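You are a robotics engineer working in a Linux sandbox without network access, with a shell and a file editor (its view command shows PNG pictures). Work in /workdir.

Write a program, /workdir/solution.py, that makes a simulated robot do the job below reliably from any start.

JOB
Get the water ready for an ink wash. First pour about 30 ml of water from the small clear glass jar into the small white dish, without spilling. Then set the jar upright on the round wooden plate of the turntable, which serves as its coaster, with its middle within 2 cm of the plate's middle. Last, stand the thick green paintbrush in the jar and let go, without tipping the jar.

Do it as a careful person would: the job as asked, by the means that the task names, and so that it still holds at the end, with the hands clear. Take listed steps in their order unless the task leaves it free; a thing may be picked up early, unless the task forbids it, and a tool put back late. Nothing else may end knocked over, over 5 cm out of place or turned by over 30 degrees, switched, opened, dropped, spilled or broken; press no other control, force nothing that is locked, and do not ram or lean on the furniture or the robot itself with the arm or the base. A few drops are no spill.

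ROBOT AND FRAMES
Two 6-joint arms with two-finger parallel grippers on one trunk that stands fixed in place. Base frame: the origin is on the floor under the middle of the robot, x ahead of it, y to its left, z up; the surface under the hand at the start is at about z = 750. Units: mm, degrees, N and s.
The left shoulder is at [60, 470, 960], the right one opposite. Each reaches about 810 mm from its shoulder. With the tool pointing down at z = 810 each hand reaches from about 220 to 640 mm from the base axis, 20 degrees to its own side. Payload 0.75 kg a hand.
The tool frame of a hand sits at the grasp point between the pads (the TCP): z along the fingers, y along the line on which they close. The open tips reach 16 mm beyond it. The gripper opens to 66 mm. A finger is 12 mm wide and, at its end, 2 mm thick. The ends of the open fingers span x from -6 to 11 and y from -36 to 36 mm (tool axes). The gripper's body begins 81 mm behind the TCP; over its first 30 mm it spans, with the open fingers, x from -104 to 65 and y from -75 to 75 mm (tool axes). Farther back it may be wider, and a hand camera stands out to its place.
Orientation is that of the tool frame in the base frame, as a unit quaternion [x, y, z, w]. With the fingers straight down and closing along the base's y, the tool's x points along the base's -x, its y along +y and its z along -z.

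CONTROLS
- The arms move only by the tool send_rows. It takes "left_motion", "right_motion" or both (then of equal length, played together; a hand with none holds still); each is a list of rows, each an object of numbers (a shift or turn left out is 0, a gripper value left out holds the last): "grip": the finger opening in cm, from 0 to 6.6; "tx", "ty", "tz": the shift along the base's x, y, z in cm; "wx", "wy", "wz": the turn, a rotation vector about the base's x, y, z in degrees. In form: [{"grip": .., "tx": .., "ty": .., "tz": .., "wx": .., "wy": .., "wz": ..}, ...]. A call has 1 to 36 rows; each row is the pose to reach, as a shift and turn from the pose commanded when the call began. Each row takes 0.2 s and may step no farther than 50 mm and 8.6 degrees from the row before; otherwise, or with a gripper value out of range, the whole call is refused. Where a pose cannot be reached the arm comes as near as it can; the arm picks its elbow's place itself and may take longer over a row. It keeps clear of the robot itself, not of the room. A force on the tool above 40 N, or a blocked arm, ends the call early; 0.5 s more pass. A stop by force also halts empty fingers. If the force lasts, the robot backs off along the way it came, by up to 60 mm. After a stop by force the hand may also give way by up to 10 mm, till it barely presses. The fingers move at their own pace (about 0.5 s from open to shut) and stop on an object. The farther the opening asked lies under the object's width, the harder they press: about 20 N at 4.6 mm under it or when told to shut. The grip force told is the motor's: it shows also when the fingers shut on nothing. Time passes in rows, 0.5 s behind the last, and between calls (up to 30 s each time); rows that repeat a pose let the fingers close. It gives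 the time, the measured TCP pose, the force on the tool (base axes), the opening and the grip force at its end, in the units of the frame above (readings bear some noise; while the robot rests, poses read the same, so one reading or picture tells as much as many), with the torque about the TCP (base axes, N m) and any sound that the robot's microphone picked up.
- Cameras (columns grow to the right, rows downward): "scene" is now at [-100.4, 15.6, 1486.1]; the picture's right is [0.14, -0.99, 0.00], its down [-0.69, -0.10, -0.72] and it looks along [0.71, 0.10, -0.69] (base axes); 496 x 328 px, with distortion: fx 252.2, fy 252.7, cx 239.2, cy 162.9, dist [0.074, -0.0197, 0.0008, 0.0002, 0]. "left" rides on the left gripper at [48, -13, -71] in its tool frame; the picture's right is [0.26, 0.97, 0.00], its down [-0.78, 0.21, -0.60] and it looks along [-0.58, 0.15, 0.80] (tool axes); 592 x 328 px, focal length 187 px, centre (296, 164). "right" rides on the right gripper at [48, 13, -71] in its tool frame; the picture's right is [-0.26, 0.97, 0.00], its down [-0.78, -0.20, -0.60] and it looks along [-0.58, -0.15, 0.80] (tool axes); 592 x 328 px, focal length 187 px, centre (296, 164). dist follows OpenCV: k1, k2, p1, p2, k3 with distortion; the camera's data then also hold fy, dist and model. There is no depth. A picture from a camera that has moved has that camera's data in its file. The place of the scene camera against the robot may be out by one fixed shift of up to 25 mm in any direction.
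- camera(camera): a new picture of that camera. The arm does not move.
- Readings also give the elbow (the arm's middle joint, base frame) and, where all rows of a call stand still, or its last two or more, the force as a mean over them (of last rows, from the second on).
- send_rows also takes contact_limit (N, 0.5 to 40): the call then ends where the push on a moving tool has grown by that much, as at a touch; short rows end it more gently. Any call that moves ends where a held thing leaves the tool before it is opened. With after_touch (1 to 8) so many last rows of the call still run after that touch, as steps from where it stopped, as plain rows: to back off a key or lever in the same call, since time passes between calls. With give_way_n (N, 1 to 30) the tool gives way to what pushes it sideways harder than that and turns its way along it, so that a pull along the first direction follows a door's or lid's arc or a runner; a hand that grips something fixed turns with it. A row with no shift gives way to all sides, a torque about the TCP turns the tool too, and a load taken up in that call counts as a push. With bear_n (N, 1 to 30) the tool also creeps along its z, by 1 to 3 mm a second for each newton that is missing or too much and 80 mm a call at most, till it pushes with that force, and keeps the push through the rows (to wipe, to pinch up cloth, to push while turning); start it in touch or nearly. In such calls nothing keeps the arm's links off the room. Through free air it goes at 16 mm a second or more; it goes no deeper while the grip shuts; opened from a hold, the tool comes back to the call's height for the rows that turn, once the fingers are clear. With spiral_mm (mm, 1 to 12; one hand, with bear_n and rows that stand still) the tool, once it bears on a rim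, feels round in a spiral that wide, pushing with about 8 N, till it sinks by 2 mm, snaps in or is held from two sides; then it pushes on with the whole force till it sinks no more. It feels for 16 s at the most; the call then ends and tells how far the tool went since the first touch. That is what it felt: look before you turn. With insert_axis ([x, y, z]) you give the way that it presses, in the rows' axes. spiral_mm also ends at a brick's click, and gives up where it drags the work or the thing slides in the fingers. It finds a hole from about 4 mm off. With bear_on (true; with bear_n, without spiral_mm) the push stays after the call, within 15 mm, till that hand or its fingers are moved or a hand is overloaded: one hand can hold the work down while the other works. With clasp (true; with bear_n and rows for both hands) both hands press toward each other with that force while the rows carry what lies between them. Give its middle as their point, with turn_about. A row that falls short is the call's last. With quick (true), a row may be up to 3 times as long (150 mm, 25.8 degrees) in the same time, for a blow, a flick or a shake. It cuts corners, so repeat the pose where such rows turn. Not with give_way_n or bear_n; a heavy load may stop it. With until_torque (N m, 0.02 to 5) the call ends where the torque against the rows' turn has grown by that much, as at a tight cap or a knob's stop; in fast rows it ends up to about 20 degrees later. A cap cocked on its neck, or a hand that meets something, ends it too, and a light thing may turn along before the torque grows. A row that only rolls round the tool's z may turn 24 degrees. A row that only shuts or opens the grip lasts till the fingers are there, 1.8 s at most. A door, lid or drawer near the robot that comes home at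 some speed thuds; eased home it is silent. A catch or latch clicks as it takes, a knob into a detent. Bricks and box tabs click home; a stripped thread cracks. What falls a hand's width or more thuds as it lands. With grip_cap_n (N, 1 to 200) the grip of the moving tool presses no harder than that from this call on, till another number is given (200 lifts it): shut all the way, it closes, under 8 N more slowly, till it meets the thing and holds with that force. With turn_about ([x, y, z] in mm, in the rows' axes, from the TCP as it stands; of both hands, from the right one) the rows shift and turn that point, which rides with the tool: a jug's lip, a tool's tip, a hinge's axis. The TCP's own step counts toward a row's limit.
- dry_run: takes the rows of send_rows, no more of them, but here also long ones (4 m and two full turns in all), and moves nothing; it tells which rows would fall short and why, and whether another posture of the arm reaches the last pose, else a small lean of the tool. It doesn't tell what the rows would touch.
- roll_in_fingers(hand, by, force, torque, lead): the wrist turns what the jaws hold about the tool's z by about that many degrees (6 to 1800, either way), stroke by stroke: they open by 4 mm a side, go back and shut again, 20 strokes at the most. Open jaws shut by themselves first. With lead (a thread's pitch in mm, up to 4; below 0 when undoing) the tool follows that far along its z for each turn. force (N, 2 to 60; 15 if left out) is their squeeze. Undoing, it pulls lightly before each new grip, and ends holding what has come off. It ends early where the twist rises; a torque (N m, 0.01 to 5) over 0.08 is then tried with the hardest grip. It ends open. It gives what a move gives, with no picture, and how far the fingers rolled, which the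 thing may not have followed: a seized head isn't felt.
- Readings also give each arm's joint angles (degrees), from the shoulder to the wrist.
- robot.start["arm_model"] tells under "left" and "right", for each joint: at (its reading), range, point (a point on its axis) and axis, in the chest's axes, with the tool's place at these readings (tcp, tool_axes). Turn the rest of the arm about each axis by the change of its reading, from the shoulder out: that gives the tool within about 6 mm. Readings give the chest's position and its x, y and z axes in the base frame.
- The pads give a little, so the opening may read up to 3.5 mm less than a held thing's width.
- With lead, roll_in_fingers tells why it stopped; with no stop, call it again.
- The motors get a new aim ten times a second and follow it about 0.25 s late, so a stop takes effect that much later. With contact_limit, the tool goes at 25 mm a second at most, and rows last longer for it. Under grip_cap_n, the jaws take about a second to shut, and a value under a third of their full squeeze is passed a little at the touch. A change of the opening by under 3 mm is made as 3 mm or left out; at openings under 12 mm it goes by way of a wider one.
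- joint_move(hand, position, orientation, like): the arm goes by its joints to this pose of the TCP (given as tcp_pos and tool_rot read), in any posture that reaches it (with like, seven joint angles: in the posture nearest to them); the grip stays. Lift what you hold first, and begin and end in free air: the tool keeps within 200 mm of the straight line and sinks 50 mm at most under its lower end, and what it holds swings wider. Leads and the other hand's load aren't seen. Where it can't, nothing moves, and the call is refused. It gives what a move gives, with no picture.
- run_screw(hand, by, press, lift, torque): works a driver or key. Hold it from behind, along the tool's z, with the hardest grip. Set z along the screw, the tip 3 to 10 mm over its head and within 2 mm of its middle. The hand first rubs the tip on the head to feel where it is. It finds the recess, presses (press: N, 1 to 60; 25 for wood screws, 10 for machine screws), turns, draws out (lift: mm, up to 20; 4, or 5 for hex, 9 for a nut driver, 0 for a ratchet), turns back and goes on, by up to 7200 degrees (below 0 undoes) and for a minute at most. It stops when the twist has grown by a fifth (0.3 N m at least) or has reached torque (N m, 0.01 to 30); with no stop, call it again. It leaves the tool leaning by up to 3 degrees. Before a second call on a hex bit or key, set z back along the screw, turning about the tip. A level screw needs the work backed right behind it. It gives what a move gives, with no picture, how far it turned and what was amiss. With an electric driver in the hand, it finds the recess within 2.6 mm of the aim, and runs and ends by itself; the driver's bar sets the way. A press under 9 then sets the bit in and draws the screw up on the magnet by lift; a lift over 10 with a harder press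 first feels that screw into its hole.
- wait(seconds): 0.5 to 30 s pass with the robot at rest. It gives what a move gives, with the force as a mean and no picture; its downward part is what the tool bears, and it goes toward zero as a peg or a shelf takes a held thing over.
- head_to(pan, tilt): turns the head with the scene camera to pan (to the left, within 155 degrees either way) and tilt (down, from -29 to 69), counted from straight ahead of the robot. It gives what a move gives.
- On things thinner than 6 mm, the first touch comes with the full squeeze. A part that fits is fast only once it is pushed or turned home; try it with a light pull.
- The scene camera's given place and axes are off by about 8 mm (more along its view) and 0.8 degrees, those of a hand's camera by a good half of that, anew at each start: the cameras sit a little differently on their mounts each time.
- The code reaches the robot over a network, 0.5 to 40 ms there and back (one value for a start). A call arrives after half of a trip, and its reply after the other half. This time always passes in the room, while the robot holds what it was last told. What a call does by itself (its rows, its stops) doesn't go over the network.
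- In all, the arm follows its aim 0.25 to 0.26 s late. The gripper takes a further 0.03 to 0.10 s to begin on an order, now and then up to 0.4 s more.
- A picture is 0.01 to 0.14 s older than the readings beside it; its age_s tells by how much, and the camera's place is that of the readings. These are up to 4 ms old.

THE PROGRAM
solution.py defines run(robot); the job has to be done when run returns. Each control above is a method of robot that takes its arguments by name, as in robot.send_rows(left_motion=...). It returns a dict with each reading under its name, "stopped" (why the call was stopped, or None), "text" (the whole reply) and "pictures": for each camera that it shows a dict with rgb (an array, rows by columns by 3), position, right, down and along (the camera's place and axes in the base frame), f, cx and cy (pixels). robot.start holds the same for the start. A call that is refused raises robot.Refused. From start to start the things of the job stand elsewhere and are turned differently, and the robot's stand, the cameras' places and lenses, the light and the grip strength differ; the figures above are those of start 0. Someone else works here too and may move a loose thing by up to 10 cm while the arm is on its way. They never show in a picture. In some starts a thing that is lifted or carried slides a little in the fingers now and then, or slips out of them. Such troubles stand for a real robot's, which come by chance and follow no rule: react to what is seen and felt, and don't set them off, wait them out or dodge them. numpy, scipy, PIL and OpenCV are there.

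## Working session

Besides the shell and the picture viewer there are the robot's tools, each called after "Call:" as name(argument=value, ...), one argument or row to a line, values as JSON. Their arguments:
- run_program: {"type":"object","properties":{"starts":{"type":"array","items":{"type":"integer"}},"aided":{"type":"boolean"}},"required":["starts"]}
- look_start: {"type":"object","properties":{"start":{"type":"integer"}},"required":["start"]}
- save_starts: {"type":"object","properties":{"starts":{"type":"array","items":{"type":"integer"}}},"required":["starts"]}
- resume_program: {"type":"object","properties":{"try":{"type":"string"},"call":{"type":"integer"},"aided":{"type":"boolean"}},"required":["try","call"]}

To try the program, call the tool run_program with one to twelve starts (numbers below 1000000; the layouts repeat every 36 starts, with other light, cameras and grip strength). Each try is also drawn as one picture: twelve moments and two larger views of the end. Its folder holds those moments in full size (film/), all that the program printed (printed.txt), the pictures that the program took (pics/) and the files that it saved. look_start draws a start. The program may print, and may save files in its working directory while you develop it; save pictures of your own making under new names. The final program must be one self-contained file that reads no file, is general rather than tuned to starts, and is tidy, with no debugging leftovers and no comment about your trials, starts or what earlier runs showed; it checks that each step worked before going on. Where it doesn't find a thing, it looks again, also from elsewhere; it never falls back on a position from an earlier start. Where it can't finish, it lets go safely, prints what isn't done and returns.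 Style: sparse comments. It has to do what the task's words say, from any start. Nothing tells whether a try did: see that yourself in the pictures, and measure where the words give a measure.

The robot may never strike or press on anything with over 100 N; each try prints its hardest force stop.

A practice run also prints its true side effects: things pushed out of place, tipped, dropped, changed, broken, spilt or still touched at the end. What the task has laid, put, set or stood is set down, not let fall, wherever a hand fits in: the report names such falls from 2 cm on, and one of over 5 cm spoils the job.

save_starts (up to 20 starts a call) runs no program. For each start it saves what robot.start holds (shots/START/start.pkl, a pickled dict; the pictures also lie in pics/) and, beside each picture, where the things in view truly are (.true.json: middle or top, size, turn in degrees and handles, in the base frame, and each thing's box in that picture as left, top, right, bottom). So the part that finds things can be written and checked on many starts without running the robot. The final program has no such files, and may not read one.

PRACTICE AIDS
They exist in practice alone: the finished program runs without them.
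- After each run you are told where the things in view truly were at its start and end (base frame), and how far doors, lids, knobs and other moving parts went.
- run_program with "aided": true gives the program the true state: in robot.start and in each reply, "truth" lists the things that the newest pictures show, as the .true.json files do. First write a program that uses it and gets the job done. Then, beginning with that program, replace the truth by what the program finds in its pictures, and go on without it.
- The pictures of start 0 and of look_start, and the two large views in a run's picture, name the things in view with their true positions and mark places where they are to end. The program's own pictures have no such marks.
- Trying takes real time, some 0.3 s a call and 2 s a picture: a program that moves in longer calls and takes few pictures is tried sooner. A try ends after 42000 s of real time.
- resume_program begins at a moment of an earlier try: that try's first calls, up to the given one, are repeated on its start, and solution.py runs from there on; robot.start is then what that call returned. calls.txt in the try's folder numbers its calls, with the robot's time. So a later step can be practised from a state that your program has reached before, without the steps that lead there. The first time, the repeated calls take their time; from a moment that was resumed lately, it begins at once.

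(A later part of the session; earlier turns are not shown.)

```bash
cd /workdir && cat ex6.py var.py; echo ------; cat vis.py; echo -----; cat mont.py show.py crop.py; echo ----; cat t7.py; ls runs runs/*/ | head -100
```

```text
ST={'R': [[-0.853546821319657, 0.39306380146326836, 0.34199221013694725], [0.36751056150563866, 0.9194877921356368, -0.13956427657298914], [-0.36931532732465855, 0.0065611045393315776, -0.929280980602909]], 'off': [-3.885306951119138, 52.82265283862257, -12.294462651706688], 'corr': [6.896978348163316, 1.5627660815248419, 4.947088043894496], 'play': [-1.0, 1.0, -1.0, 1.0, 1.0, -1.0]}
def run(robot):
    b=Bot(robot); b.arm['left'].play=np.array(ST['play'])
    dish=A(560,257,779); R=np.array(ST['R']); off=np.array(ST['off']); corr=np.array(ST['corr'])
    d2=unit([dish[0]-60,dish[1]-470,0]); l2=np.cross(Z,d2)
    def P(th,x,gap):
        S=rv(-d2*(th+15))@R; t=np.radians(min(th,62))
        h=min((45+x)/np.tan(t)+6/np.sin(t),88*np.cos(t)+6*np.sin(t))+gap
        return dish+Z*h+l2*x-S@off+corr,S
    def look(c='left'):
        b.cam(c); j=truth(b.last)['water jar']; t=np.radians(j['tilt'])
        lip=np.array(j['centre'])+(44*np.sin(t)+29*np.cos(t))*l2+Z*(44*np.cos(t)-29*np.sin(t))
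        e=lip-np.array(truth(b.last)['mixing dish']['centre'])-Z*14
        print('  true tilt',j['tilt'],'lip along/side/height',A(e@l2,e@d2,e[2]))
    def seq(ths,x,gap,**k): b.path('left',[P(t,x,gap) for t in ths],tag=str(ths[-1]),**k)
    try:
        VARIANT(b,seq,look)
        S=rv(-d2*15)@R
        b.move('left',dish+Z*110-l2*60-S@off+corr,S,about=off,v=15,w=3); b.wait(3); b.cam('left','after')
    finally:
        b.save()
def VARIANT(b,seq,look):
    seq([48,49,50,51,52],0,3); look()
    seq([58,64,65,65,65,58,50,46],0,3); look()
------
import numpy as np,cv2,pickle,json
def camR(p): return np.stack([p['right'],p['down'],p['along']],1).astype(float)
def proj(p,X):
    X=(np.asarray(X,float)-p['position'])@camR(p)
    x,y=X[...,0]/X[...,2],X[...,1]/X[...,2]
    if 'dist' in p:
        k1,k2,p1,p2,k3=p['dist']; r=x*x+y*y; g=1+k1*r+k2*r*r+k3*r**3
        x,y=x*g+2*p1*x*y+p2*(r+2*x*x),y*g+p1*(r+2*y*y)+2*p2*x*y
    return np.stack([p['f']*x+p['cx'],p.get('fy',p['f'])*y+p['cy']],-1)
def circ(c,r,n=72):
    a=np.linspace(0,2*np.pi,n,endpoint=False); return np.asarray(c,float)+r*np.stack([np.cos(a),np.sin(a),0*a],1)
def pics(run):
    L=pickle.load(open(f'{run}/log.pkl','rb')); o=[]
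    st={}
    for tag,r in L:
        st={**st,**r}
        for c,p in r.get('pictures',{}).items(): o.append((tag,c,p,st))
    return o
def crop(img,u,v,half,sc,rot=False):
    M=np.array([[sc,0,-(u-half)*sc],[0,sc,-(v-half)*sc]],float)
    return cv2.warpAffine(img,M,(int(2*half*sc),int(2*half*sc)),flags=cv2.INTER_CUBIC),M
def draw(img,M,uv,col=(0,255,0),r=1):
    for q in np.asarray(uv).reshape(-1,2):
        w=M@np.r_[q,1]
        if np.all(np.abs(w)<1e4): cv2.circle(img,(int(round(w[0])),int(round(w[1]))),r,col,-1)
-----
import pickle,sys,numpy as np,cv2
def mont(ims,cols,path):
    h=max(i.shape[0] for i in ims); w=max(i.shape[1] for i in ims)
    rows=(len(ims)+cols-1)//cols
    o=np.zeros((rows*h,cols*w,3),np.uint8)
    for k,i in enumerate(ims):
        o[(k//cols)*h:(k//cols)*h+i.shape[0],(k%cols)*w:(k%cols)*w+i.shape[1]]=i
    cv2.imwrite(path,o[...,::-1])
if __name__=='__main__':
    ims=[pickle.load(open(f'shots/{s}/start.pkl','rb'))['pictures']['scene']['rgb'] for s in range(12)]
    mont(ims,3,'v/m1.png')
    d=pickle.load(open(f'shots/0/start.pkl','rb'))['pictures']
    mont([cv2.resize(d[c]['rgb'],None,fx=2.5,fy=2.5,interpolation=cv2.INTER_CUBIC) for c in ['left','right']],1,'v/m2.png')
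import sys,glob,cv2,numpy as np
from mont import mont
# show.py out cols scale files...
out,cols,sc=sys.argv[1],int(sys.argv[2]),float(sys.argv[3])
ims=[]
for f in sys.argv[4:]:
    i=cv2.resize(cv2.imread(f)[...,::-1],None,fx=sc,fy=sc,interpolation=cv2.INTER_CUBIC if sc>1 else cv2.INTER_AREA).copy()
    cv2.putText(i,f.split('/')[-1],(4,14),0,.45,(0,255,255),1); ims.append(i)
mont(ims,cols,out)
import sys,cv2
from mont import mont
out,cols,sc=sys.argv[1],int(sys.argv[2]),float(sys.argv[3]); x0,y0,x1,y1=map(int,sys.argv[4].split(','))
ims=[]
for f in sys.argv[5:]:
    i=cv2.resize(cv2.imread(f)[y0:y1,x0:x1,::-1],None,fx=sc,fy=sc,interpolation=cv2.INTER_CUBIC).copy()
    cv2.putText(i,f.split('/')[-1],(4,14),0,.45,(0,255,255),1); ims.append(i)
mont(ims,cols,out)
----
from see import *
import see,pickle
np.set_printoptions(precision=2)
D=[(pickle.load(open(f'shots/{s}/start.pkl','rb'))['pictures'][h],h,66) for s in range(36) for h in SIDE]
F=FING.copy()
for it in range(6):
    O=[calibrate(p,h,w,F) for p,h,w in D]
    X=np.array([o[0] for o in O]); 
    Xm=X.copy(); Xm[1::2]*=[1,-1,1,-1,1,-1]; m=Xm.mean(0); print(m,np.mean([np.median(np.abs(o[2])) for o in O]))
    mm=[m,m*[1,-1,1,-1,1,-1]]
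    def res(f):
        P,_,_=finger_edges(66,f.reshape(4,3)); r=[]
        for k,((p,h,w),(x,_,_,(tgt,n,ok))) in enumerate(zip(D,O)):
            t0,R0=mount0(h); x=x-mm[k%2]; Y=(P-t0-x[:3])@(rv(x[3:])@R0)
            r.append((((Y[:,:2]/Y[:,2:])*187.3+[295.5,163.5]-tgt)*n).sum(1)[ok])
        return np.r_[np.concatenate(r),(f-FING.ravel())*.5,(f[8]+20)*50,(f[11]+40)*50,(f[2]-16)*30,(f[5]-16)*30,(f[1]-.6)*30,(f[4]-.6)*30]
    F=least_squares(res,F.ravel(),loss='soft_l1',f_scale=.4).x.reshape(4,3); print(F.round(2).tolist())
runs:
003_start0
004_start0
005_start0
006_start0
006_start1
007_start0
008_start0
009_start0
010_start0

runs/003_start0/:
calls.txt
film
film.png
log.pkl
pics
printed.txt
solution.py

runs/004_start0/:
calls.txt
film
film.png
log.pkl
pics
printed.txt
solution.py

runs/005_start0/:
calls.txt
film
film.png
log.pkl
pics
printed.txt
solution.py

runs/006_start0/:
calls.txt
film
film.png
id.pkl
pics
printed.txt
solution.py

runs/006_start1/:
calls.txt
film
film.png
id.pkl
pics
printed.txt
solution.py

runs/007_start0/:
calls.txt
film
film.png
log.pkl
pics
printed.txt
solution.py

runs/008_start0/:
calls.txt
film
film.png
log.pkl
pics
printed.txt
solution.py

runs/009_start0/:
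calls.txt
film
film.png
log.pkl
pics
printed.txt
solution.py

runs/010_start0/:
calls.txt
film
film.png
log.pkl
pics
printed.txt
solution.py
```

View /workdir/start0/pics/000_scene.png

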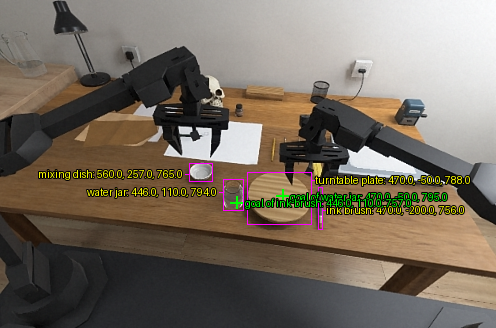

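View /workdir/runs/008_start0/film.png

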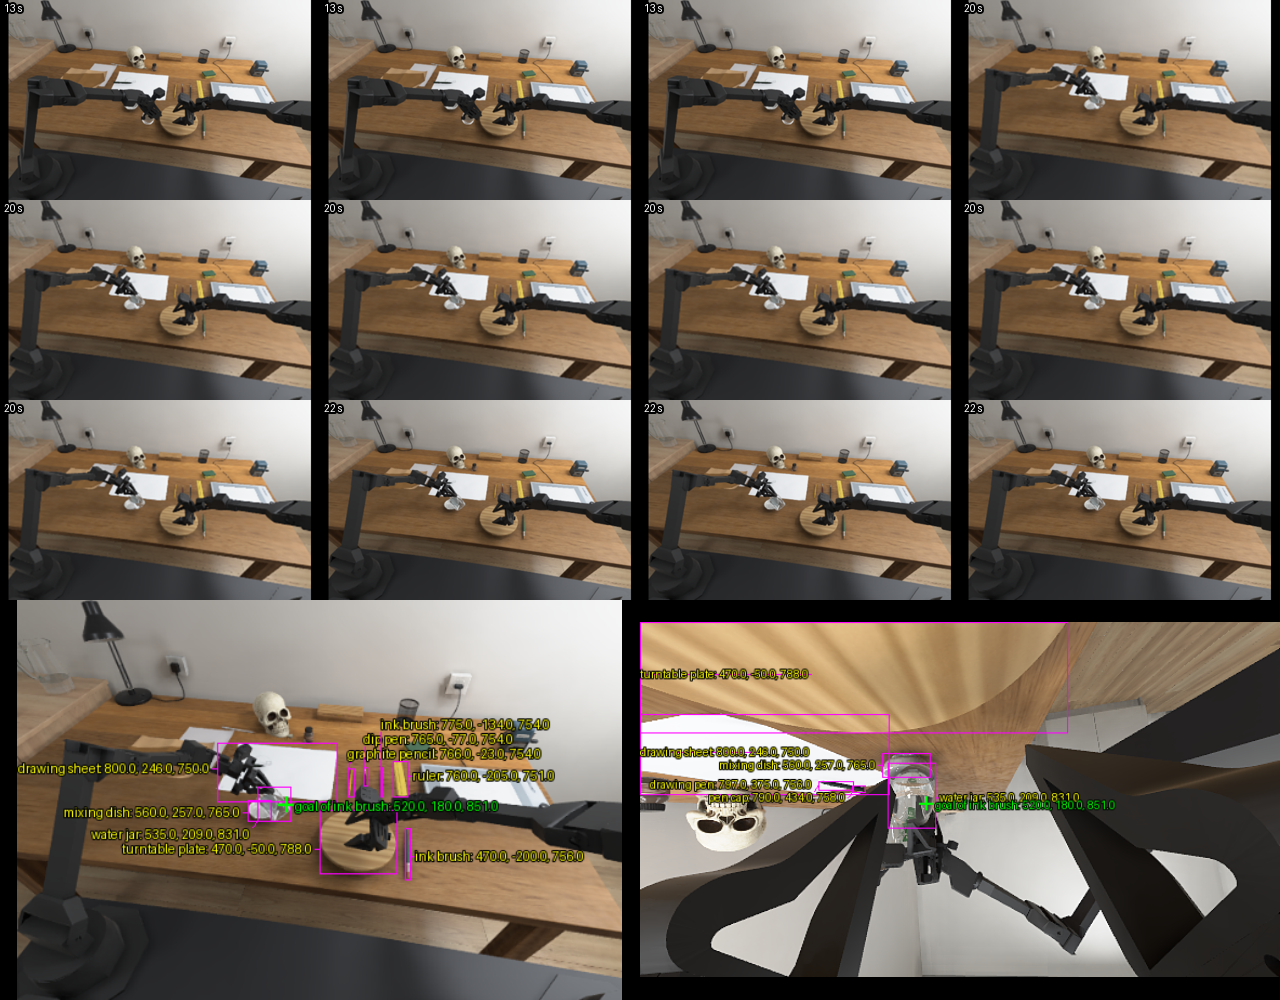

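```bash
cd /workdir && cat summ.py; python3 summ.py; cat shots/0/*.true.json 2>/dev/null | head -c 1500; ls shots/0 shots/0/pics; cat ex3.py ex5.py
```

```text
import pickle,json,glob,os
import numpy as np
for s in sorted(int(x) for x in os.listdir('shots')):
    d=pickle.load(open(f'shots/{s}/start.pkl','rb'))
    T={}
    for c in ['scene','left','right']:
        for t in json.load(open(f'shots/{s}/pics/000_{c}.true.json'))['things']:
            T.setdefault(t['name'],t)
    o=f"{s:2d} "
    for n,t in T.items():
        if n=='turntable': o+=f"TT{t['top']} {t['size']} y{t['yaw']} "
        elif n=='turntable plate': continue
        else: o+=f"{n[:9]}{[int(v) for v in t['centre']]} {[int(v) for v in t['size']]} y{t['yaw']:.0f} "
    p=d['pictures']['scene']
    o+=f" cam{p['position']} f{p['f']} {p['rgb'].shape[:2]} {d['head pan, tilt']} ch{d['chest position']}"
    print(o)
    print('     ',d['left_tcp_pos'],d['right_tcp_pos'],d['pictures']['left']['f'],d['pictures']['left']['rgb'].shape)
 0 water jar[446, 110, 794] [70, 70, 88] y-104 mixing di[560, 257, 765] [90, 88, 29] y-76 TT[470.0, -50.0, 795.0] [156.0, 156.0] y-90.0 ink brush[470, -200, 756] [15, 15, 190] y-90  cam[-100.4   15.6 1486.1] f252.2 (328, 496) [8.3, 43.9] ch[-0.0, 0.1, 960.2]
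      [309.7, 172.3, 1117.1] [340.1, -98.2, 1023.6] 187.3 (328, 592, 3)
 1 water jar[373, 127, 794] [70, 70, 88] y153 mixing di[558, 302, 765] [90, 88, 29] y-18 TT[470.0, -100.0, 795.0] [156.0, 156.0] y-90.0 ink brush[470, -250, 756] [15, 15, 190] y-90  cam[-101.2   34.8 1492. ] f182.0 (328, 496) [18.2, 40.8] ch[-0.0, 0.1, 960.1]
      [315.8, 160.4, 1091.2] [342.2, -89.4, 1022.4] 187.3 (328, 592, 3)
 2 water jar[408, 38, 794] [70, 70, 88] y32 mixing di[510, 286, 765] [90, 88, 29] y-79 TT[470.0, -100.0, 795.0] [156.0, 156.0] y-90.0 ink brush[470, -250, 756] [15, 15, 190] y-90  cam[ -98.9   11.4 1487.6] f238.7 (328, 496) [6.0, 43.1] ch[0.0, -0.1, 960.2]
      [328.0, 134.8, 1059.4] [326.6, -137.2, 1023.6] 187.3 (328, 592, 3)
 3 water jar[337, 164, 794] [70, 70, 88] y26 mixing di[511, 272, 765] [90, 88, 29] y-147 TT[420.0, -50.0, 795.0] [156.0, 156.0] y-90.0 ink brush[420, -200, 756] [15, 15, 190] y-90  cam[-108.8    4.5 1473.1] f244.0 (328, 496) [2.6, 51.1] ch[0.1, 0.0, 960.0]
      [293.7, 198.3, 1139.3] [281.7, -68.6, 1055.0] 187.3 (328, 592, 3)
 4 water jar[360, 80, 794] [70, 70, 88] y-39 mixing di[578, 336, 765] [90, 88, 29] y-92 TT[470.0, -100.0, 795.0] [156.0, 156.0] y-90.0 ink brush[470, -250, 756] [15, 15, 190] y-90  cam[-109.2   29.3 1477.9] f202.6 (328, 496) [16.7, 48.3] ch[0.1, -0.1, 960.0]
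      [322.7, 146.9, 1024.3] [327.0, -135.4, 1024.2] 187.3 (328, 592, 3)
 5 water jar[629, 137, 794] [70, 70, 88] y9 mixing di[528, 305, 765] [90, 88, 29] y106 TT[520.0, -100.0, 795.0] [156.0, 156.0] y-90.0 ink brush[520, -250, 756] [15, 15, 190] y-90  cam[-1.1550e+02 -6.0000e-01  1.4655e+03] f231.0 (328, 496) [-0.4, 55.6] ch[-0.1, 0.1, 960.0]
      [360.1, 213.0, 1023.8] [279.0, -80.3, 1062.4] 187.3 (328, 592, 3)
 6 water jar[412, 49, 794] [70, 70, 88] y109 mixing di[366, 220, 765] [90, 88, 29] y132 TT[470.0, -100.0, 795.0] [156.0, 156.0] y-90.0 ink brush[470, -250, 756] [15, 15, 190] y-90  cam[-113.1   -6.5 1468.3] f201.8 (328, 496) [-4.0, 53.9] ch[0.0, -0.1, 960.0]
      [372.8, 189.5, 1023.8] [332.8, -120.8, 1022.9] 187.3 (328, 592, 3)
 7 water jar[518, 61, 794] [70, 70, 88] y0 mixing di[576, 248, 765] [90, 88, 29] y-97 TT[520.0, -100.0, 795.0] [156.0, 156.0] y-90.0 ink brush[520, -250, 756] [15, 15, 190] y-90  cam[ -97.9   31.2 1496. ] f206.0 (328, 496) [15.9, 38.8] ch[-0.0, 0.1, 959.9]
      [321.1, 149.6, 1024.4] [374.6, -185.9, 1023.7] 187.3 (328, 592, 3)
 8 water jar[552, 129, 794] [70, 70, 88] y171 mixing di[495, 264, 765] [90, 88, 29] y-114 TT[470.0, -100.0, 795.0] [156.0, 156.0] y-90.0 ink brush[470, -250, 756] [15, 15, 190] y-90  cam[-107.3   23.7 1478.4] f238.0 (328, 496) [13.3, 48.1] ch[0.0, -0.1, 959.9]
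      [373.1, 188.6, 1023.4] [270.8, -103.6, 1075.7] 187.3 (328, 592, 3)
 9 water jar[479, 96, 794] [70, 70, 88] y-18 mixing di[536, 228, 765] [90, 88, 29] y152 TT[470.0, -50.0, 795.0] [156.0, 156.0] y-90.0 ink brush[470, -200, 756] [15, 15, 190] y-90  cam[-125.6   20.8 1458.5] f220.3 (328, 496) [14.3, 60.2] ch[-0.0, 0.2, 959.9]
      [320.8, 150.7, 1023.8] [264.5, -118.5, 1076.7] 187.3 (328, 592, 3)
10 water jar[492, 65, 794] [70, 70, 88] y95 mixing di[506, 271, 765] [90, 88, 29] y-126 TT[470.0, -150.0, 795.0] [156.0, 156.0] y-90.0 ink brush[470, -300, 756] [15, 15, 190] y-90  cam[-125.3   -1.5 1456.5] f187.1 (328, 496) [-1.1, 61.6] ch[-0.2, -0.1, 960.1]
      [329.5, 130.3, 1023.3] [363.0, -208.7, 1052.8] 187.3 (328, 592, 3)
11 water jar[550, 73, 794] [70, 70, 88] y64 mixing di[398, 314, 765] [90, 88, 29] y118 TT[470.0, -100.0, 795.0] [156.0, 156.0] y-90.0 ink brush[470, -250, 756] [15, 15, 190] y-90  cam[-117.5  -12.8 1464.4] f226.2 (328, 496) [-8.1, 56.3] ch[0.1, 0.1, 959.9]
      [315.0, 163.1, 1084.4] [331.1, -124.2, 1023.8] 187.3 (328, 592, 3)
12 water jar[467, 70, 794] [70, 70, 88] y-104 mixing di[372, 345, 765] [90, 88, 29] y67 TT[420.0, -100.0, 795.0] [156.0, 156.0] y-90.0 ink brush[420, -250, 756] [15, 15, 190] y-90  cam[-116.    -5.9 1465.3] f246.6 (328, 496) [-3.7, 55.8] ch[-0.2, -0.2, 960.0]
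      [302.3, 185.0, 1085.5] [336.9, -107.0, 1023.6] 187.3 (328, 592, 3)
13 water jar[577, 110, 794] [70, 70, 88] y-26 mixing di[401, 268, 765] [90, 88, 29] y89 TT[470.0, -100.0, 795.0] [156.0, 156.0] y-90.0 ink brush[470, -250, 756] [15, 15, 190] y-90  cam[ -98.6   24.3 1491.6] f198.5 (328, 496) [12.6, 41.0] ch[-0.2, -0.2, 959.9]
      [307.4, 176.2, 1063.3] [279.6, -76.3, 1073.9] 187.3 (328, 592, 3)
14 water jar[411, 146, 794] [70, 70, 88] y-116 mixing di[359, 347, 765] [90, 88, 29] y-19 TT[420.0, -50.0, 795.0] [156.0, 156.0] y-90.0 ink brush[420, -200, 756] [15, 15, 190] y-90  cam[-127.    22.5 1457.7] f219.5 (328, 496) [15.7, 60.8] ch[0.1, -0.0, 960.1]
      [343.0, 239.7, 1076.1] [285.8, -49.9, 1044.0] 187.3 (328, 592, 3)
15 water jar[402, 96, 794] [70, 70, 88] y-1 mixing di[547, 302, 765] [90, 88, 29] y-78 TT[470.0, -150.0, 795.0] [156.0, 156.0] y-90.0 ink brush[470, -300, 756] [15, 15, 190] y-90  cam[-102.1  -13.2 1483.1] f187.7 (328, 496) [-7.2, 45.5] ch[0.2, 0.0, 960.0]
      [368.9, 197.5, 1024.0] [263.7, -120.2, 1086.8] 187.3 (328, 592, 3)
16 water jar[559, 96, 794] [70, 70, 88] y149 mixing di[423, 292, 765] [90, 88, 29] y-47 TT[470.0, -100.0, 795.0] [156.0, 156.0] y-90.0 ink brush[470, -250, 756] [15, 15, 190] y-90  cam[-103.6  -10.2 1480.3] f191.0 (328, 496) [-5.6, 47.0] ch[0.1, -0.0, 959.8]
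      [355.8, 220.8, 1048.8] [273.8, -96.0, 1093.3] 187.3 (328, 592, 3)
17 water jar[377, 104, 794] [70, 70, 88] y-3 mixing di[487, 263, 765] [90, 88, 29] y-43 TT[470.0, -50.0, 795.0] [156.0, 156.0] y-90.0 ink brush[470, -200, 756] [15, 15, 190] y-90  cam[-118.3   11.8 1463.5] f235.1 (328, 496) [7.6, 56.9] ch[0.1, 0.2, 960.1]
      [322.7, 146.5, 1057.9] [273.1, -97.3, 1092.9] 187.3 (328, 592, 3)
18 water jar[519, 156, 794] [70, 70, 88] y-64 mixing di[534, 320, 765] [90, 88, 29] y173 TT[520.0, -50.0, 795.0] [156.0, 156.0] y-90.0 ink brush[520, -200, 756] [15, 15, 190] y-90  cam[-115.6    6.  1465.6] f213.9 (328, 496) [3.8, 55.6] ch[0.0, 0.0, 960.2]
      [365.8, 204.2, 1050.5] [331.2, -124.2, 1023.1] 187.3 (328, 592, 3)
19 water jar[582, 249, 794] [70, 70, 88] y117 mixing di[545, 396, 765] [90, 88, 29] y152 TT[520.0, -50.0, 795.0] [156.0, 156.0] y-90.0 ink brush[520, -200, 756] [15, 15, 190] y-90  cam[ -98.2    3.5 1487.7] f251.0 (328, 496) [1.8, 43.0] ch[-0.2, 0.1, 960.1]
      [275.3, 224.0, 1138.6] [345.5, -77.6, 1022.9] 187.3 (328, 592, 3)
20 water jar[488, 59, 794] [70, 70, 88] y81 mixing di[525, 208, 765] [90, 88, 29] y-70 TT[470.0, -150.0, 795.0] [156.0, 156.0] y-90.0 ink brush[470, -300, 756] [15, 15, 190] y-90  cam[-118.9   -4.  1462.3] f188.0 (328, 496) [-2.6, 57.7] ch[-0.0, 0.0, 959.9]
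      [338.9, 103.5, 1023.6] [371.0, -193.0, 1023.9] 187.3 (328, 592, 3)
21 water jar[551, 87, 794] [70, 70, 88] y38 mixing di[551, 234, 765] [90, 88, 29] y-173 TT[470.0, -100.0, 795.0] [156.0, 156.0] y-90.0 ink brush[470, -250, 756] [15, 15, 190] y-90  cam[ -96.7   16.7 1492.3] f221.9 (328, 496) [8.6, 40.7] ch[0.2, -0.0, 960.1]
      [313.7, 164.2, 1105.1] [273.1, -97.8, 1059.1] 187.3 (328, 592, 3)
22 water jar[444, 154, 794] [70, 70, 88] y165 mixing di[455, 290, 765] [90, 88, 29] y9 TT[470.0, -150.0, 795.0] [156.0, 156.0] y-90.0 ink brush[470, -300, 756] [15, 15, 190] y-90  cam[-109.3    3.9 1472.5] f223.9 (328, 496) [2.2, 51.4] ch[0.0, 0.0, 960.1]
      [312.3, 167.9, 1050.0] [338.3, -105.3, 1023.4] 187.3 (328, 592, 3)
23 water jar[496, 102, 794] [70, 70, 88] y-28 mixing di[550, 289, 765] [90, 88, 29] y-49 TT[520.0, -100.0, 795.0] [156.0, 156.0] y-90.0 ink brush[520, -250, 756] [15, 15, 190] y-90  cam[-115.3  -17.5 1467.5] f229.9 (328, 496) [-10.8, 54.4] ch[-0.2, -0.0, 960.0]
      [315.4, 161.3, 1051.4] [333.0, -119.9, 1023.3] 187.3 (328, 592, 3)
24 water jar[527, 107, 794] [70, 70, 88] y-88 mixing di[477, 230, 765] [90, 88, 29] y-116 TT[470.0, -100.0, 795.0] [156.0, 156.0] y-90.0 ink brush[470, -250, 756] [15, 15, 190] y-90  cam[-112.9  -12.1 1469.2] f208.5 (328, 496) [-7.3, 53.4] ch[-0.1, 0.0, 960.1]
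      [322.6, 146.6, 1024.0] [323.1, -144.3, 1024.6] 187.3 (328, 592, 3)
25 water jar[376, 141, 794] [70, 70, 88] y-30 mixing di[471, 328, 765] [90, 88, 29] y-146 TT[470.0, -100.0, 795.0] [156.0, 156.0] y-90.0 ink brush[470, -250, 756] [15, 15, 190] y-90  cam[-9.9200e+01  2.0000e-01  1.4861e+03] f204.4 (328, 496) [0.1, 43.9] ch[-0.0, 0.2, 960.0]
      [293.4, 198.9, 1131.7] [336.8, -109.2, 1023.2] 187.3 (328, 592, 3)
26 water jar[573, 146, 794] [70, 70, 88] y165 mixing di[371, 346, 765] [90, 88, 29] y-139 TT[470.0, -50.0, 795.0] [156.0, 156.0] y-90.0 ink brush[470, -200, 756] [15, 15, 190] y-90  cam[-118.    44.5 1474.6] f197.8 (328, 496) [26.5, 50.2] ch[-0.0, -0.0, 959.9]
      [366.0, 202.9, 1024.6] [284.1, -60.3, 1081.3] 187.3 (328, 592, 3)
27 water jar[338, 121, 794] [70, 70, 88] y48 mixing di[494, 99, 765] [90, 88, 29] y2 TT[420.0, -100.0, 795.0] [156.0, 156.0] y-90.0 ink brush[420, -250, 756] [15, 15, 190] y-90  cam[-101.9    4.6 1482.3] f198.9 (328, 496) [2.5, 45.9] ch[-0.0, 0.2, 960.1]
      [337.3, 108.5, 1023.4] [320.4, -150.5, 1023.8] 187.3 (328, 592, 3)
28 water jar[429, 172, 794] [70, 70, 88] y-57 mixing di[583, 265, 765] [90, 88, 29] y-173 TT[520.0, -100.0, 795.0] [156.0, 156.0] y-90.0 ink brush[520, -250, 756] [15, 15, 190] y-90  cam[-122.6   -9.9 1459.4] f181.7 (328, 496) [-6.7, 59.7] ch[-0.0, 0.0, 960.1]
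      [301.6, 185.9, 1076.2] [333.3, -120.1, 1024.2] 187.3 (328, 592, 3)
29 water jar[570, 94, 794] [70, 70, 88] y-25 mixing di[542, 245, 765] [90, 88, 29] y-26 TT[520.0, -50.0, 795.0] [156.0, 156.0] y-90.0 ink brush[520, -200, 756] [15, 15, 190] y-90  cam[-100.    10.6 1485.7] f238.5 (328, 496) [5.7, 44.1] ch[0.0, -0.0, 960.0]
      [368.3, 198.9, 1024.2] [334.7, -115.1, 1023.5] 187.3 (328, 592, 3)
30 water jar[435, 83, 794] [70, 70, 88] y-78 mixing di[460, 202, 765] [90, 88, 29] y178 TT[470.0, -100.0, 795.0] [156.0, 156.0] y-90.0 ink brush[470, -250, 756] [15, 15, 190] y-90  cam[ -98.   -22.5 1491.9] f254.6 (328, 496) [-11.7, 40.8] ch[0.1, -0.1, 959.8]
      [317.2, 158.1, 1046.6] [317.7, -157.0, 1084.3] 187.3 (328, 592, 3)
31 water jar[470, 159, 794] [70, 70, 88] y-20 mixing di[379, 284, 765] [90, 88, 29] y-23 TT[420.0, -50.0, 795.0] [156.0, 156.0] y-90.0 ink brush[420, -200, 756] [15, 15, 190] y-90  cam[-100.8   29.  1489.8] f207.8 (328, 496) [15.3, 41.9] ch[-0.0, -0.0, 960.0]
      [333.1, 254.2, 1108.7] [284.9, -56.2, 1083.5] 187.3 (328, 592, 3)
32 water jar[436, 77, 794] [70, 70, 88] y100 mixing di[574, 304, 765] [90, 88, 29] y38 TT[470.0, -150.0, 795.0] [156.0, 156.0] y-90.0 ink brush[470, -300, 756] [15, 15, 190] y-90  cam[-1.2050e+02 -2.0000e-01  1.4607e+03] f214.6 (328, 496) [-0.2, 58.7] ch[-0.1, -0.0, 960.1]
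      [337.7, 107.5, 1045.8] [325.0, -140.0, 1024.4] 187.3 (328, 592, 3)
33 water jar[322, 125, 794] [70, 70, 88] y87 mixing di[431, 242, 765] [90, 88, 29] y-82 TT[420.0, -150.0, 795.0] [156.0, 156.0] y-90.0 ink brush[420, -300, 756] [15, 15, 190] y-90  cam[-124.7  -15.5 1458.3] f217.8 (328, 496) [-10.7, 60.4] ch[-0.1, 0.1, 959.9]
      [316.8, 159.3, 1087.4] [268.7, -108.6, 1067.4] 187.3 (328, 592, 3)
34 water jar[375, 97, 794] [70, 70, 88] y66 mixing di[509, 245, 765] [90, 88, 29] y-88 TT[420.0, -150.0, 795.0] [156.0, 156.0] y-90.0 ink brush[420, -300, 756] [15, 15, 190] y-90  cam[-105.2    6.6 1477.8] f244.0 (328, 496) [3.7, 48.4] ch[0.1, 0.2, 960.2]
      [259.1, 130.6, 1099.3] [270.6, -104.9, 1091.8] 187.3 (328, 592, 3)
35 water jar[374, 143, 794] [70, 70, 88] y-133 mixing di[388, 323, 765] [90, 88, 29] y-150 TT[470.0, -100.0, 795.0] [156.0, 156.0] y-90.0 ink brush[470, -250, 756] [15, 15, 190] y-90  cam[-124.2   -2.8 1457.5] f208.1 (328, 496) [-1.9, 60.9] ch[0.1, -0.0, 960.1]
      [360.1, 212.6, 1062.4] [346.4, -72.2, 1022.8] 187.3 (328, 592, 3)
shots/0:
pics
start.pkl

shots/0/pics:
000_left.json
000_left.png
000_left.true.json
000_right.json
000_right.png
000_right.true.json
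000_scene.json
000_scene.png
000_scene.true.json
def run(robot):
    b=Bot(robot); b.arm['left'].play=A(0,-1,-1,0,1,0)
    dish=A(560,257,779)
    try:
        p,R=b.pose('left')
        d=unit([446-60,110-470,0]); l=np.cross(Z,d)
        up=rv(d*15)@Z
        lip=A(444,120,822)+44*up+29*(rv(d*15)@l)
        off=R.T@(lip-p); print('lip in tool',off)
        goto(b,'left',p+Z*65,R,n=1,v=15)
        b.move('right',[400,110,860],frame([.6,1,-.9],[-.6,-1,-1]),tag='rlook')
        d2=rv(Z*-20)@unit([dish[0]-60,dish[1]-470,0]); l2=np.cross(Z,d2)
        Y=rv(Z*np.degrees(np.arcsin(np.cross(d,d2)[2])))
        corr=np.zeros(3)
        def at(th,h,x,**k):
            S=rv(-d2*(th+15))@Y@R
            goto(b,'left',dish+Z*h+l2*x-S@off+corr,S,about=off,tag=f'th{th}',**k)
        def look(h,x):
            b.cam('left'); j=truth(b.last)['water jar']; t=np.radians(j['tilt'])
            lip=np.array(j['centre'])+(44*np.sin(t)+29*np.cos(t))*l2+Z*(44*np.cos(t)-29*np.sin(t))
            e=lip-np.array(truth(b.last)['mixing dish']['centre'])-Z*14
            print('  true tilt',j['tilt'],'lip along/side/height',e@l2,e@d2,e[2]); return dish+Z*h+l2*x-lip
        at(0,115,0,v=20,w=3,n=1); b.cam('left','before')
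        at(40,85,0,v=20,w=3,n=1)
        corr+=look(85,0)
        at(48,62,5,v=10,w=2,n=2)
        corr+=look(62,5)
        for th in (50,52,54,55,56,57,58,59,60,61):
            at(th,55,5,v=10,w=1,n=1); look(55,5)
            if th>53: b.cam('right')
            b.wait(1.5)
        at(45,65,5,v=10,w=3,n=1); look(65,5)
        at(0,115,0,v=20,w=3,n=1); b.wait(3); b.cam('left','after')
    finally:
        b.save()
def run(robot):
    b=Bot(robot); b.arm['left'].play=A(0,-1,-1,0,1,0)
    dish=A(560,257,779)
    try:
        p,R=b.pose('left')
        d=unit([446-60,110-470,0]); l=np.cross(Z,d)
        up=rv(d*15)@Z
        lip=A(444,120,822)+44*up+29*(rv(d*15)@l)
        off=R.T@(lip-p); print('lip in tool',off)
        goto(b,'left',p+Z*65,R,n=1,v=15)
        d2=unit([dish[0]-60,dish[1]-470,0]); l2=np.cross(Z,d2)
        Y=rv(Z*np.degrees(np.arcsin(np.cross(d,d2)[2])))
        corr=np.zeros(3)
        def at(th,h,x,**k):
            S=rv(-d2*(th+15))@Y@R
            goto(b,'left',dish+Z*h+l2*x-S@off+corr,S,about=off,tag=f'th{th}',**k)
        def look():
            b.cam('left'); j=truth(b.last)['water jar']; t=np.radians(j['tilt'])
            lip=np.array(j['centre'])+(44*np.sin(t)+29*np.cos(t))*l2+Z*(44*np.cos(t)-29*np.sin(t))
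            e=lip-np.array(truth(b.last)['mixing dish']['centre'])-Z*14
            print('  true tilt',j['tilt'],'lip along/side/height',A(e@l2,e@d2,e[2])); p,S=b.pose('left'); return p+S@off-lip
        at(0,115,0,v=20,w=3,n=1); b.cam('left','before')
        at(40,85,0,v=20,w=3,n=1)
        corr=look()
        at(47,62,0,v=10,w=2,n=1)
        corr=look()
        print('STATE',repr(dict(R=(Y@R).tolist(),off=off.tolist(),corr=corr.tolist(),play=b.arm['left'].play.tolist())))
    finally:
        b.save()
```

```bash
cd /workdir && ls runs/004_start0/pics runs/008_start0/pics runs/009_start0/pics runs/010_start0/pics | grep -v json; cat runs/004_start0/printed.txt | cut -c1-220; cat ex2.py; python3 show.py v/a.png 2 1.3 $(ls runs/004_start0/pics/*left.png | tail -6)
```

```text
runs/004_start0/pics:
000_left.png
000_right.png
000_scene.png
003_left.png
005_left.png
008_left.png
010_right.png
013_left.png
014_right.png
016_left.png
017_right.png

runs/008_start0/pics:
019_right.png
022_left.png
025_left.png
027_left.png

runs/009_start0/pics:
028_left.png
030_left.png
033_left.png
035_left.png
038_left.png
040_left.png
044_left.png

runs/010_start0/pics:
029_left.png
031_left.png
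033_left.png
037_left.png
away right t 1.7 [351.7, -326.0, 1050.2] err [1.7 4.  0.2] F [13.0, 7.4, 2.8] w 66.0 0.1 [26.2, -5.8, 0.0, 98.6, 0.1, 88.1, 26.1] None []
above left t 3.8 [424.0, 91.4, 934.5] err [-2.2  2.6  6.5] F [1.6, -2.8, 5.7] w 66.0 0.1 [46.5, 20.2, 0.0, 90.5, -1.2, 44.1, 4.1] None []
above2 left t 4.8 [426.1, 89.8, 872.3] err [-0.1  1.  -0.7] F [2.0, -1.8, 4.8] w 29.9 0.1 [46.5, 25.8, 0.0, 94.5, -2.0, 34.6, 4.8] None []
in left t 6.1 [427.4, 87.2, 840.7] err [ 1.2 -1.6 -1.3] F [1.9, -2.1, 5.2] w 29.9 0.1 [46.8, 29.4, 0.0, 95.1, -3.2, 30.6, 5.8] None []
rlook right t 9.6 [426.5, -27.2, 872.2] err [-3.5 -7.2  2.2] F [-11.3, -7.9, 3.4] w 66.0 0.1 [39.7, 33.5, 0.0, 91.5, 65.1, 36.0, -97.3] None []
shut left t 11.2 [425.1, 86.4, 838.6] err [-1.3 -1.6  0. ] F [-0.7, -0.5, 5.9] w 7.4 19.4 [47.1, 29.5, 0.0, 95.4, -3.3, 30.3, 6.4] None []
lift left t 13.1 [420.2, 93.0, 858.8] err [ -4.9   6.6 -29.8] F [0.4, -0.7, -12.4] w 5.3 19.6 [47.0, 27.4, 0.0, 93.6, -2.9, 37.4, 5.8] None []
{'name': 'water jar', 'centre': [444.0, 120.0, 822.0], 'size': [70.0, 70.0, 88.0], 'yaw': -104.0, 'tilt': 15, 'foot_top_z': [768.0, 877.0]}
def run(robot):
    b=Bot(robot)
    jar=A(446,110,838)
    try:
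        o=b.move('right',[350,-330,1050],tag='away')
        d=unit([jar[0]-60,jar[1]-470,0]); Z=A(0,0,1); l=np.cross(Z,d)
        al=np.radians(25)
        R=frame(d*np.sin(al)-Z*np.cos(al),-d)
        g=jar-l*29
        b.move('left',g+Z*90,R,tag='above');b.cam('left')
        b.move('left',g+Z*35,R,grip=30,tag='above2');b.cam('left')
        b.move('left',g+Z*4,R,v=8,tag='in');b.cam('left')
        b.move('right',[430,-20,870],frame([.1,1,-.9],[0,-1,-1]),tag='rlook');b.cam('right')
        b.move('left',grip=0,hold=3,tag='shut');b.cam('left');b.cam('right')
        b.move('left',b.pose('left')[0]+Z*50,v=8,tag='lift');b.cam('left');b.cam('right')
        print(truth(b.last)['water jar'])
    finally:
        b.save()
```

View /workdir/v/a.png

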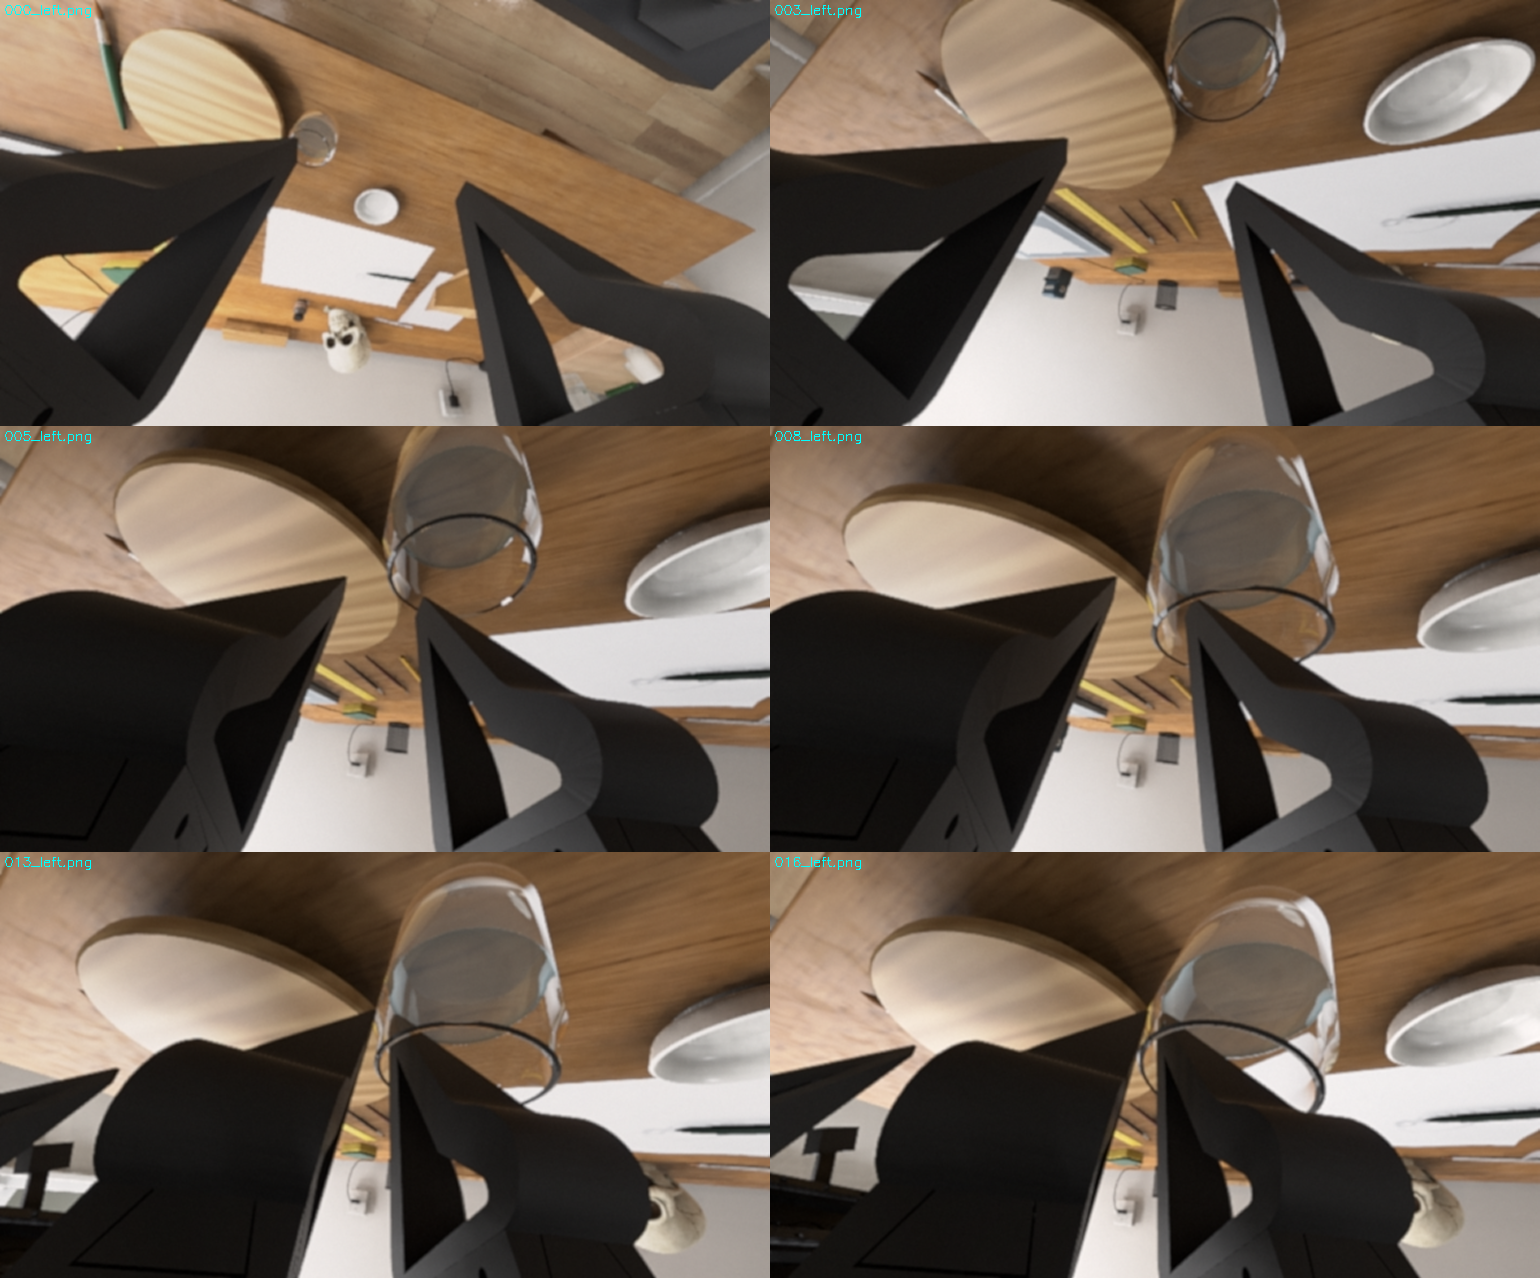

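```bash
cd /workdir && cat runs/008_start0/printed.txt | cut -c1-200 | head -8; cat runs/010_start0/printed.txt | cut -c1-200; python3 -c "
import pickle
s=pickle.load(open('shots/0/start.pkl','rb'))
print(s['arm_model']['left']['range']); print(s.keys())"; python3 show.py v/a.png 2 1.3 runs/008_start0/pics/022_left.png runs/008_start0/pics/027_left.png runs/010_start0/pics/*left.png
```

```text
lip in tool [ -3.9  52.8 -12.3]
 l t 14.6 [421.7  91.3 924. ] err [ 1.7 -1.7  0.2] [-0.1  0.2  0.1] F [-0.3, -1.1, -12.2] w 5.3 20.1 [47.  22.4 88.  -2.3 48.1  5.1]  
th0 l t 16.9 [538.5 206.9 894.6] err [-1.   0.2 -0.3] [0.3 0.2 0.3] F [-17.6, 6.9, -2.7] w 5.3 19.6 [24.1 28.5 85.2 18.2 45.5 -6.5]  
th40 l t 20.3 [546.3 219.1 900.5] err [1.6 0.2 0.9] [ 0.1 -0.1  1.6] F [-12.1, 1.5, 0.3] w 5.3 19.7 [ 10.   36.3  85.6  67.   62.4 -36.9]  
  true tilt 40 lip along/side/height [-2.1 -3.7 81.1]
th47 l t 21.8 [549.1 224.5 885.2] err [-2.2  0.1 -1.1] [-0.   0.3  0.2] F [-17.6, 1.6, 1.8] w 5.3 20.3 [  7.8  41.6  83.4  72.5  68.3 -40.6]  
  true tilt 47 lip along/side/height [-2.  -4.2 60.8]
STATE {'R': [[-0.853546821319657, 0.39306380146326836, 0.34199221013694725], [0.36751056150563866, 0.9194877921356368, -0.13956427657298914], [-0.36931532732465855, 0.0065611045393315776, -0.929280980
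52 l t 23.3 [555.2 227.4 872.5] err [ 0.3 -0.7 -0.6] [ 0.  -0.1 -0.2] F [-18.6, 0.8, 2.7] w 5.3 20.1 [  6.5  46.1  80.6  76.   72.1 -42.3]  
  true tilt 52 lip along/side/height [-0.8 -0.1 44.2]
46 l t 25.4 [551.1 224.1 876.5] err [-2.  0. -2.] [-0.3  0.9  0. ] F [19.8, -2.1, -12.0] w 5.3 19.7 [  7.9  42.8  82.4  71.9  68.1 -40.6]  
  true tilt 47 lip along/side/height [-1.2 -2.3 51.8]
 l t 29.2 [526.1 154.2 895.5] err [3.2 1.2 0.7] [ 0.5  0.1 -1.6] F [-0.4, 0.6, -11.1] w 5.3 20.0 [30.2 31.1 80.4 15.4 46.5 -0.3]  
[[-175.0, 175.0], [-104.0, 70.0], [0.0, 0.0], [2.0, 178.0], [-175.0, 175.0], [-105.0, 126.0], [-175.0, 175.0]]
dict_keys(['stopped', 'text', 'time', 'left_tcp_pos', 'left_tool_rot', 'left_contact_force', 'left_ft_torque', 'left_gripper_width', 'left_grasp_force', 'left_joint angles', 'left_elbow', 'right_tcp_pos', 'right_tool_rot', 'right_contact_force', 'right_ft_torque', 'right_gripper_width', 'right_grasp_force', 'right_joint angles', 'right_elbow', 'chest position', 'chest axes', 'head pan, tilt', 'pictures', 'arm_model'])
```

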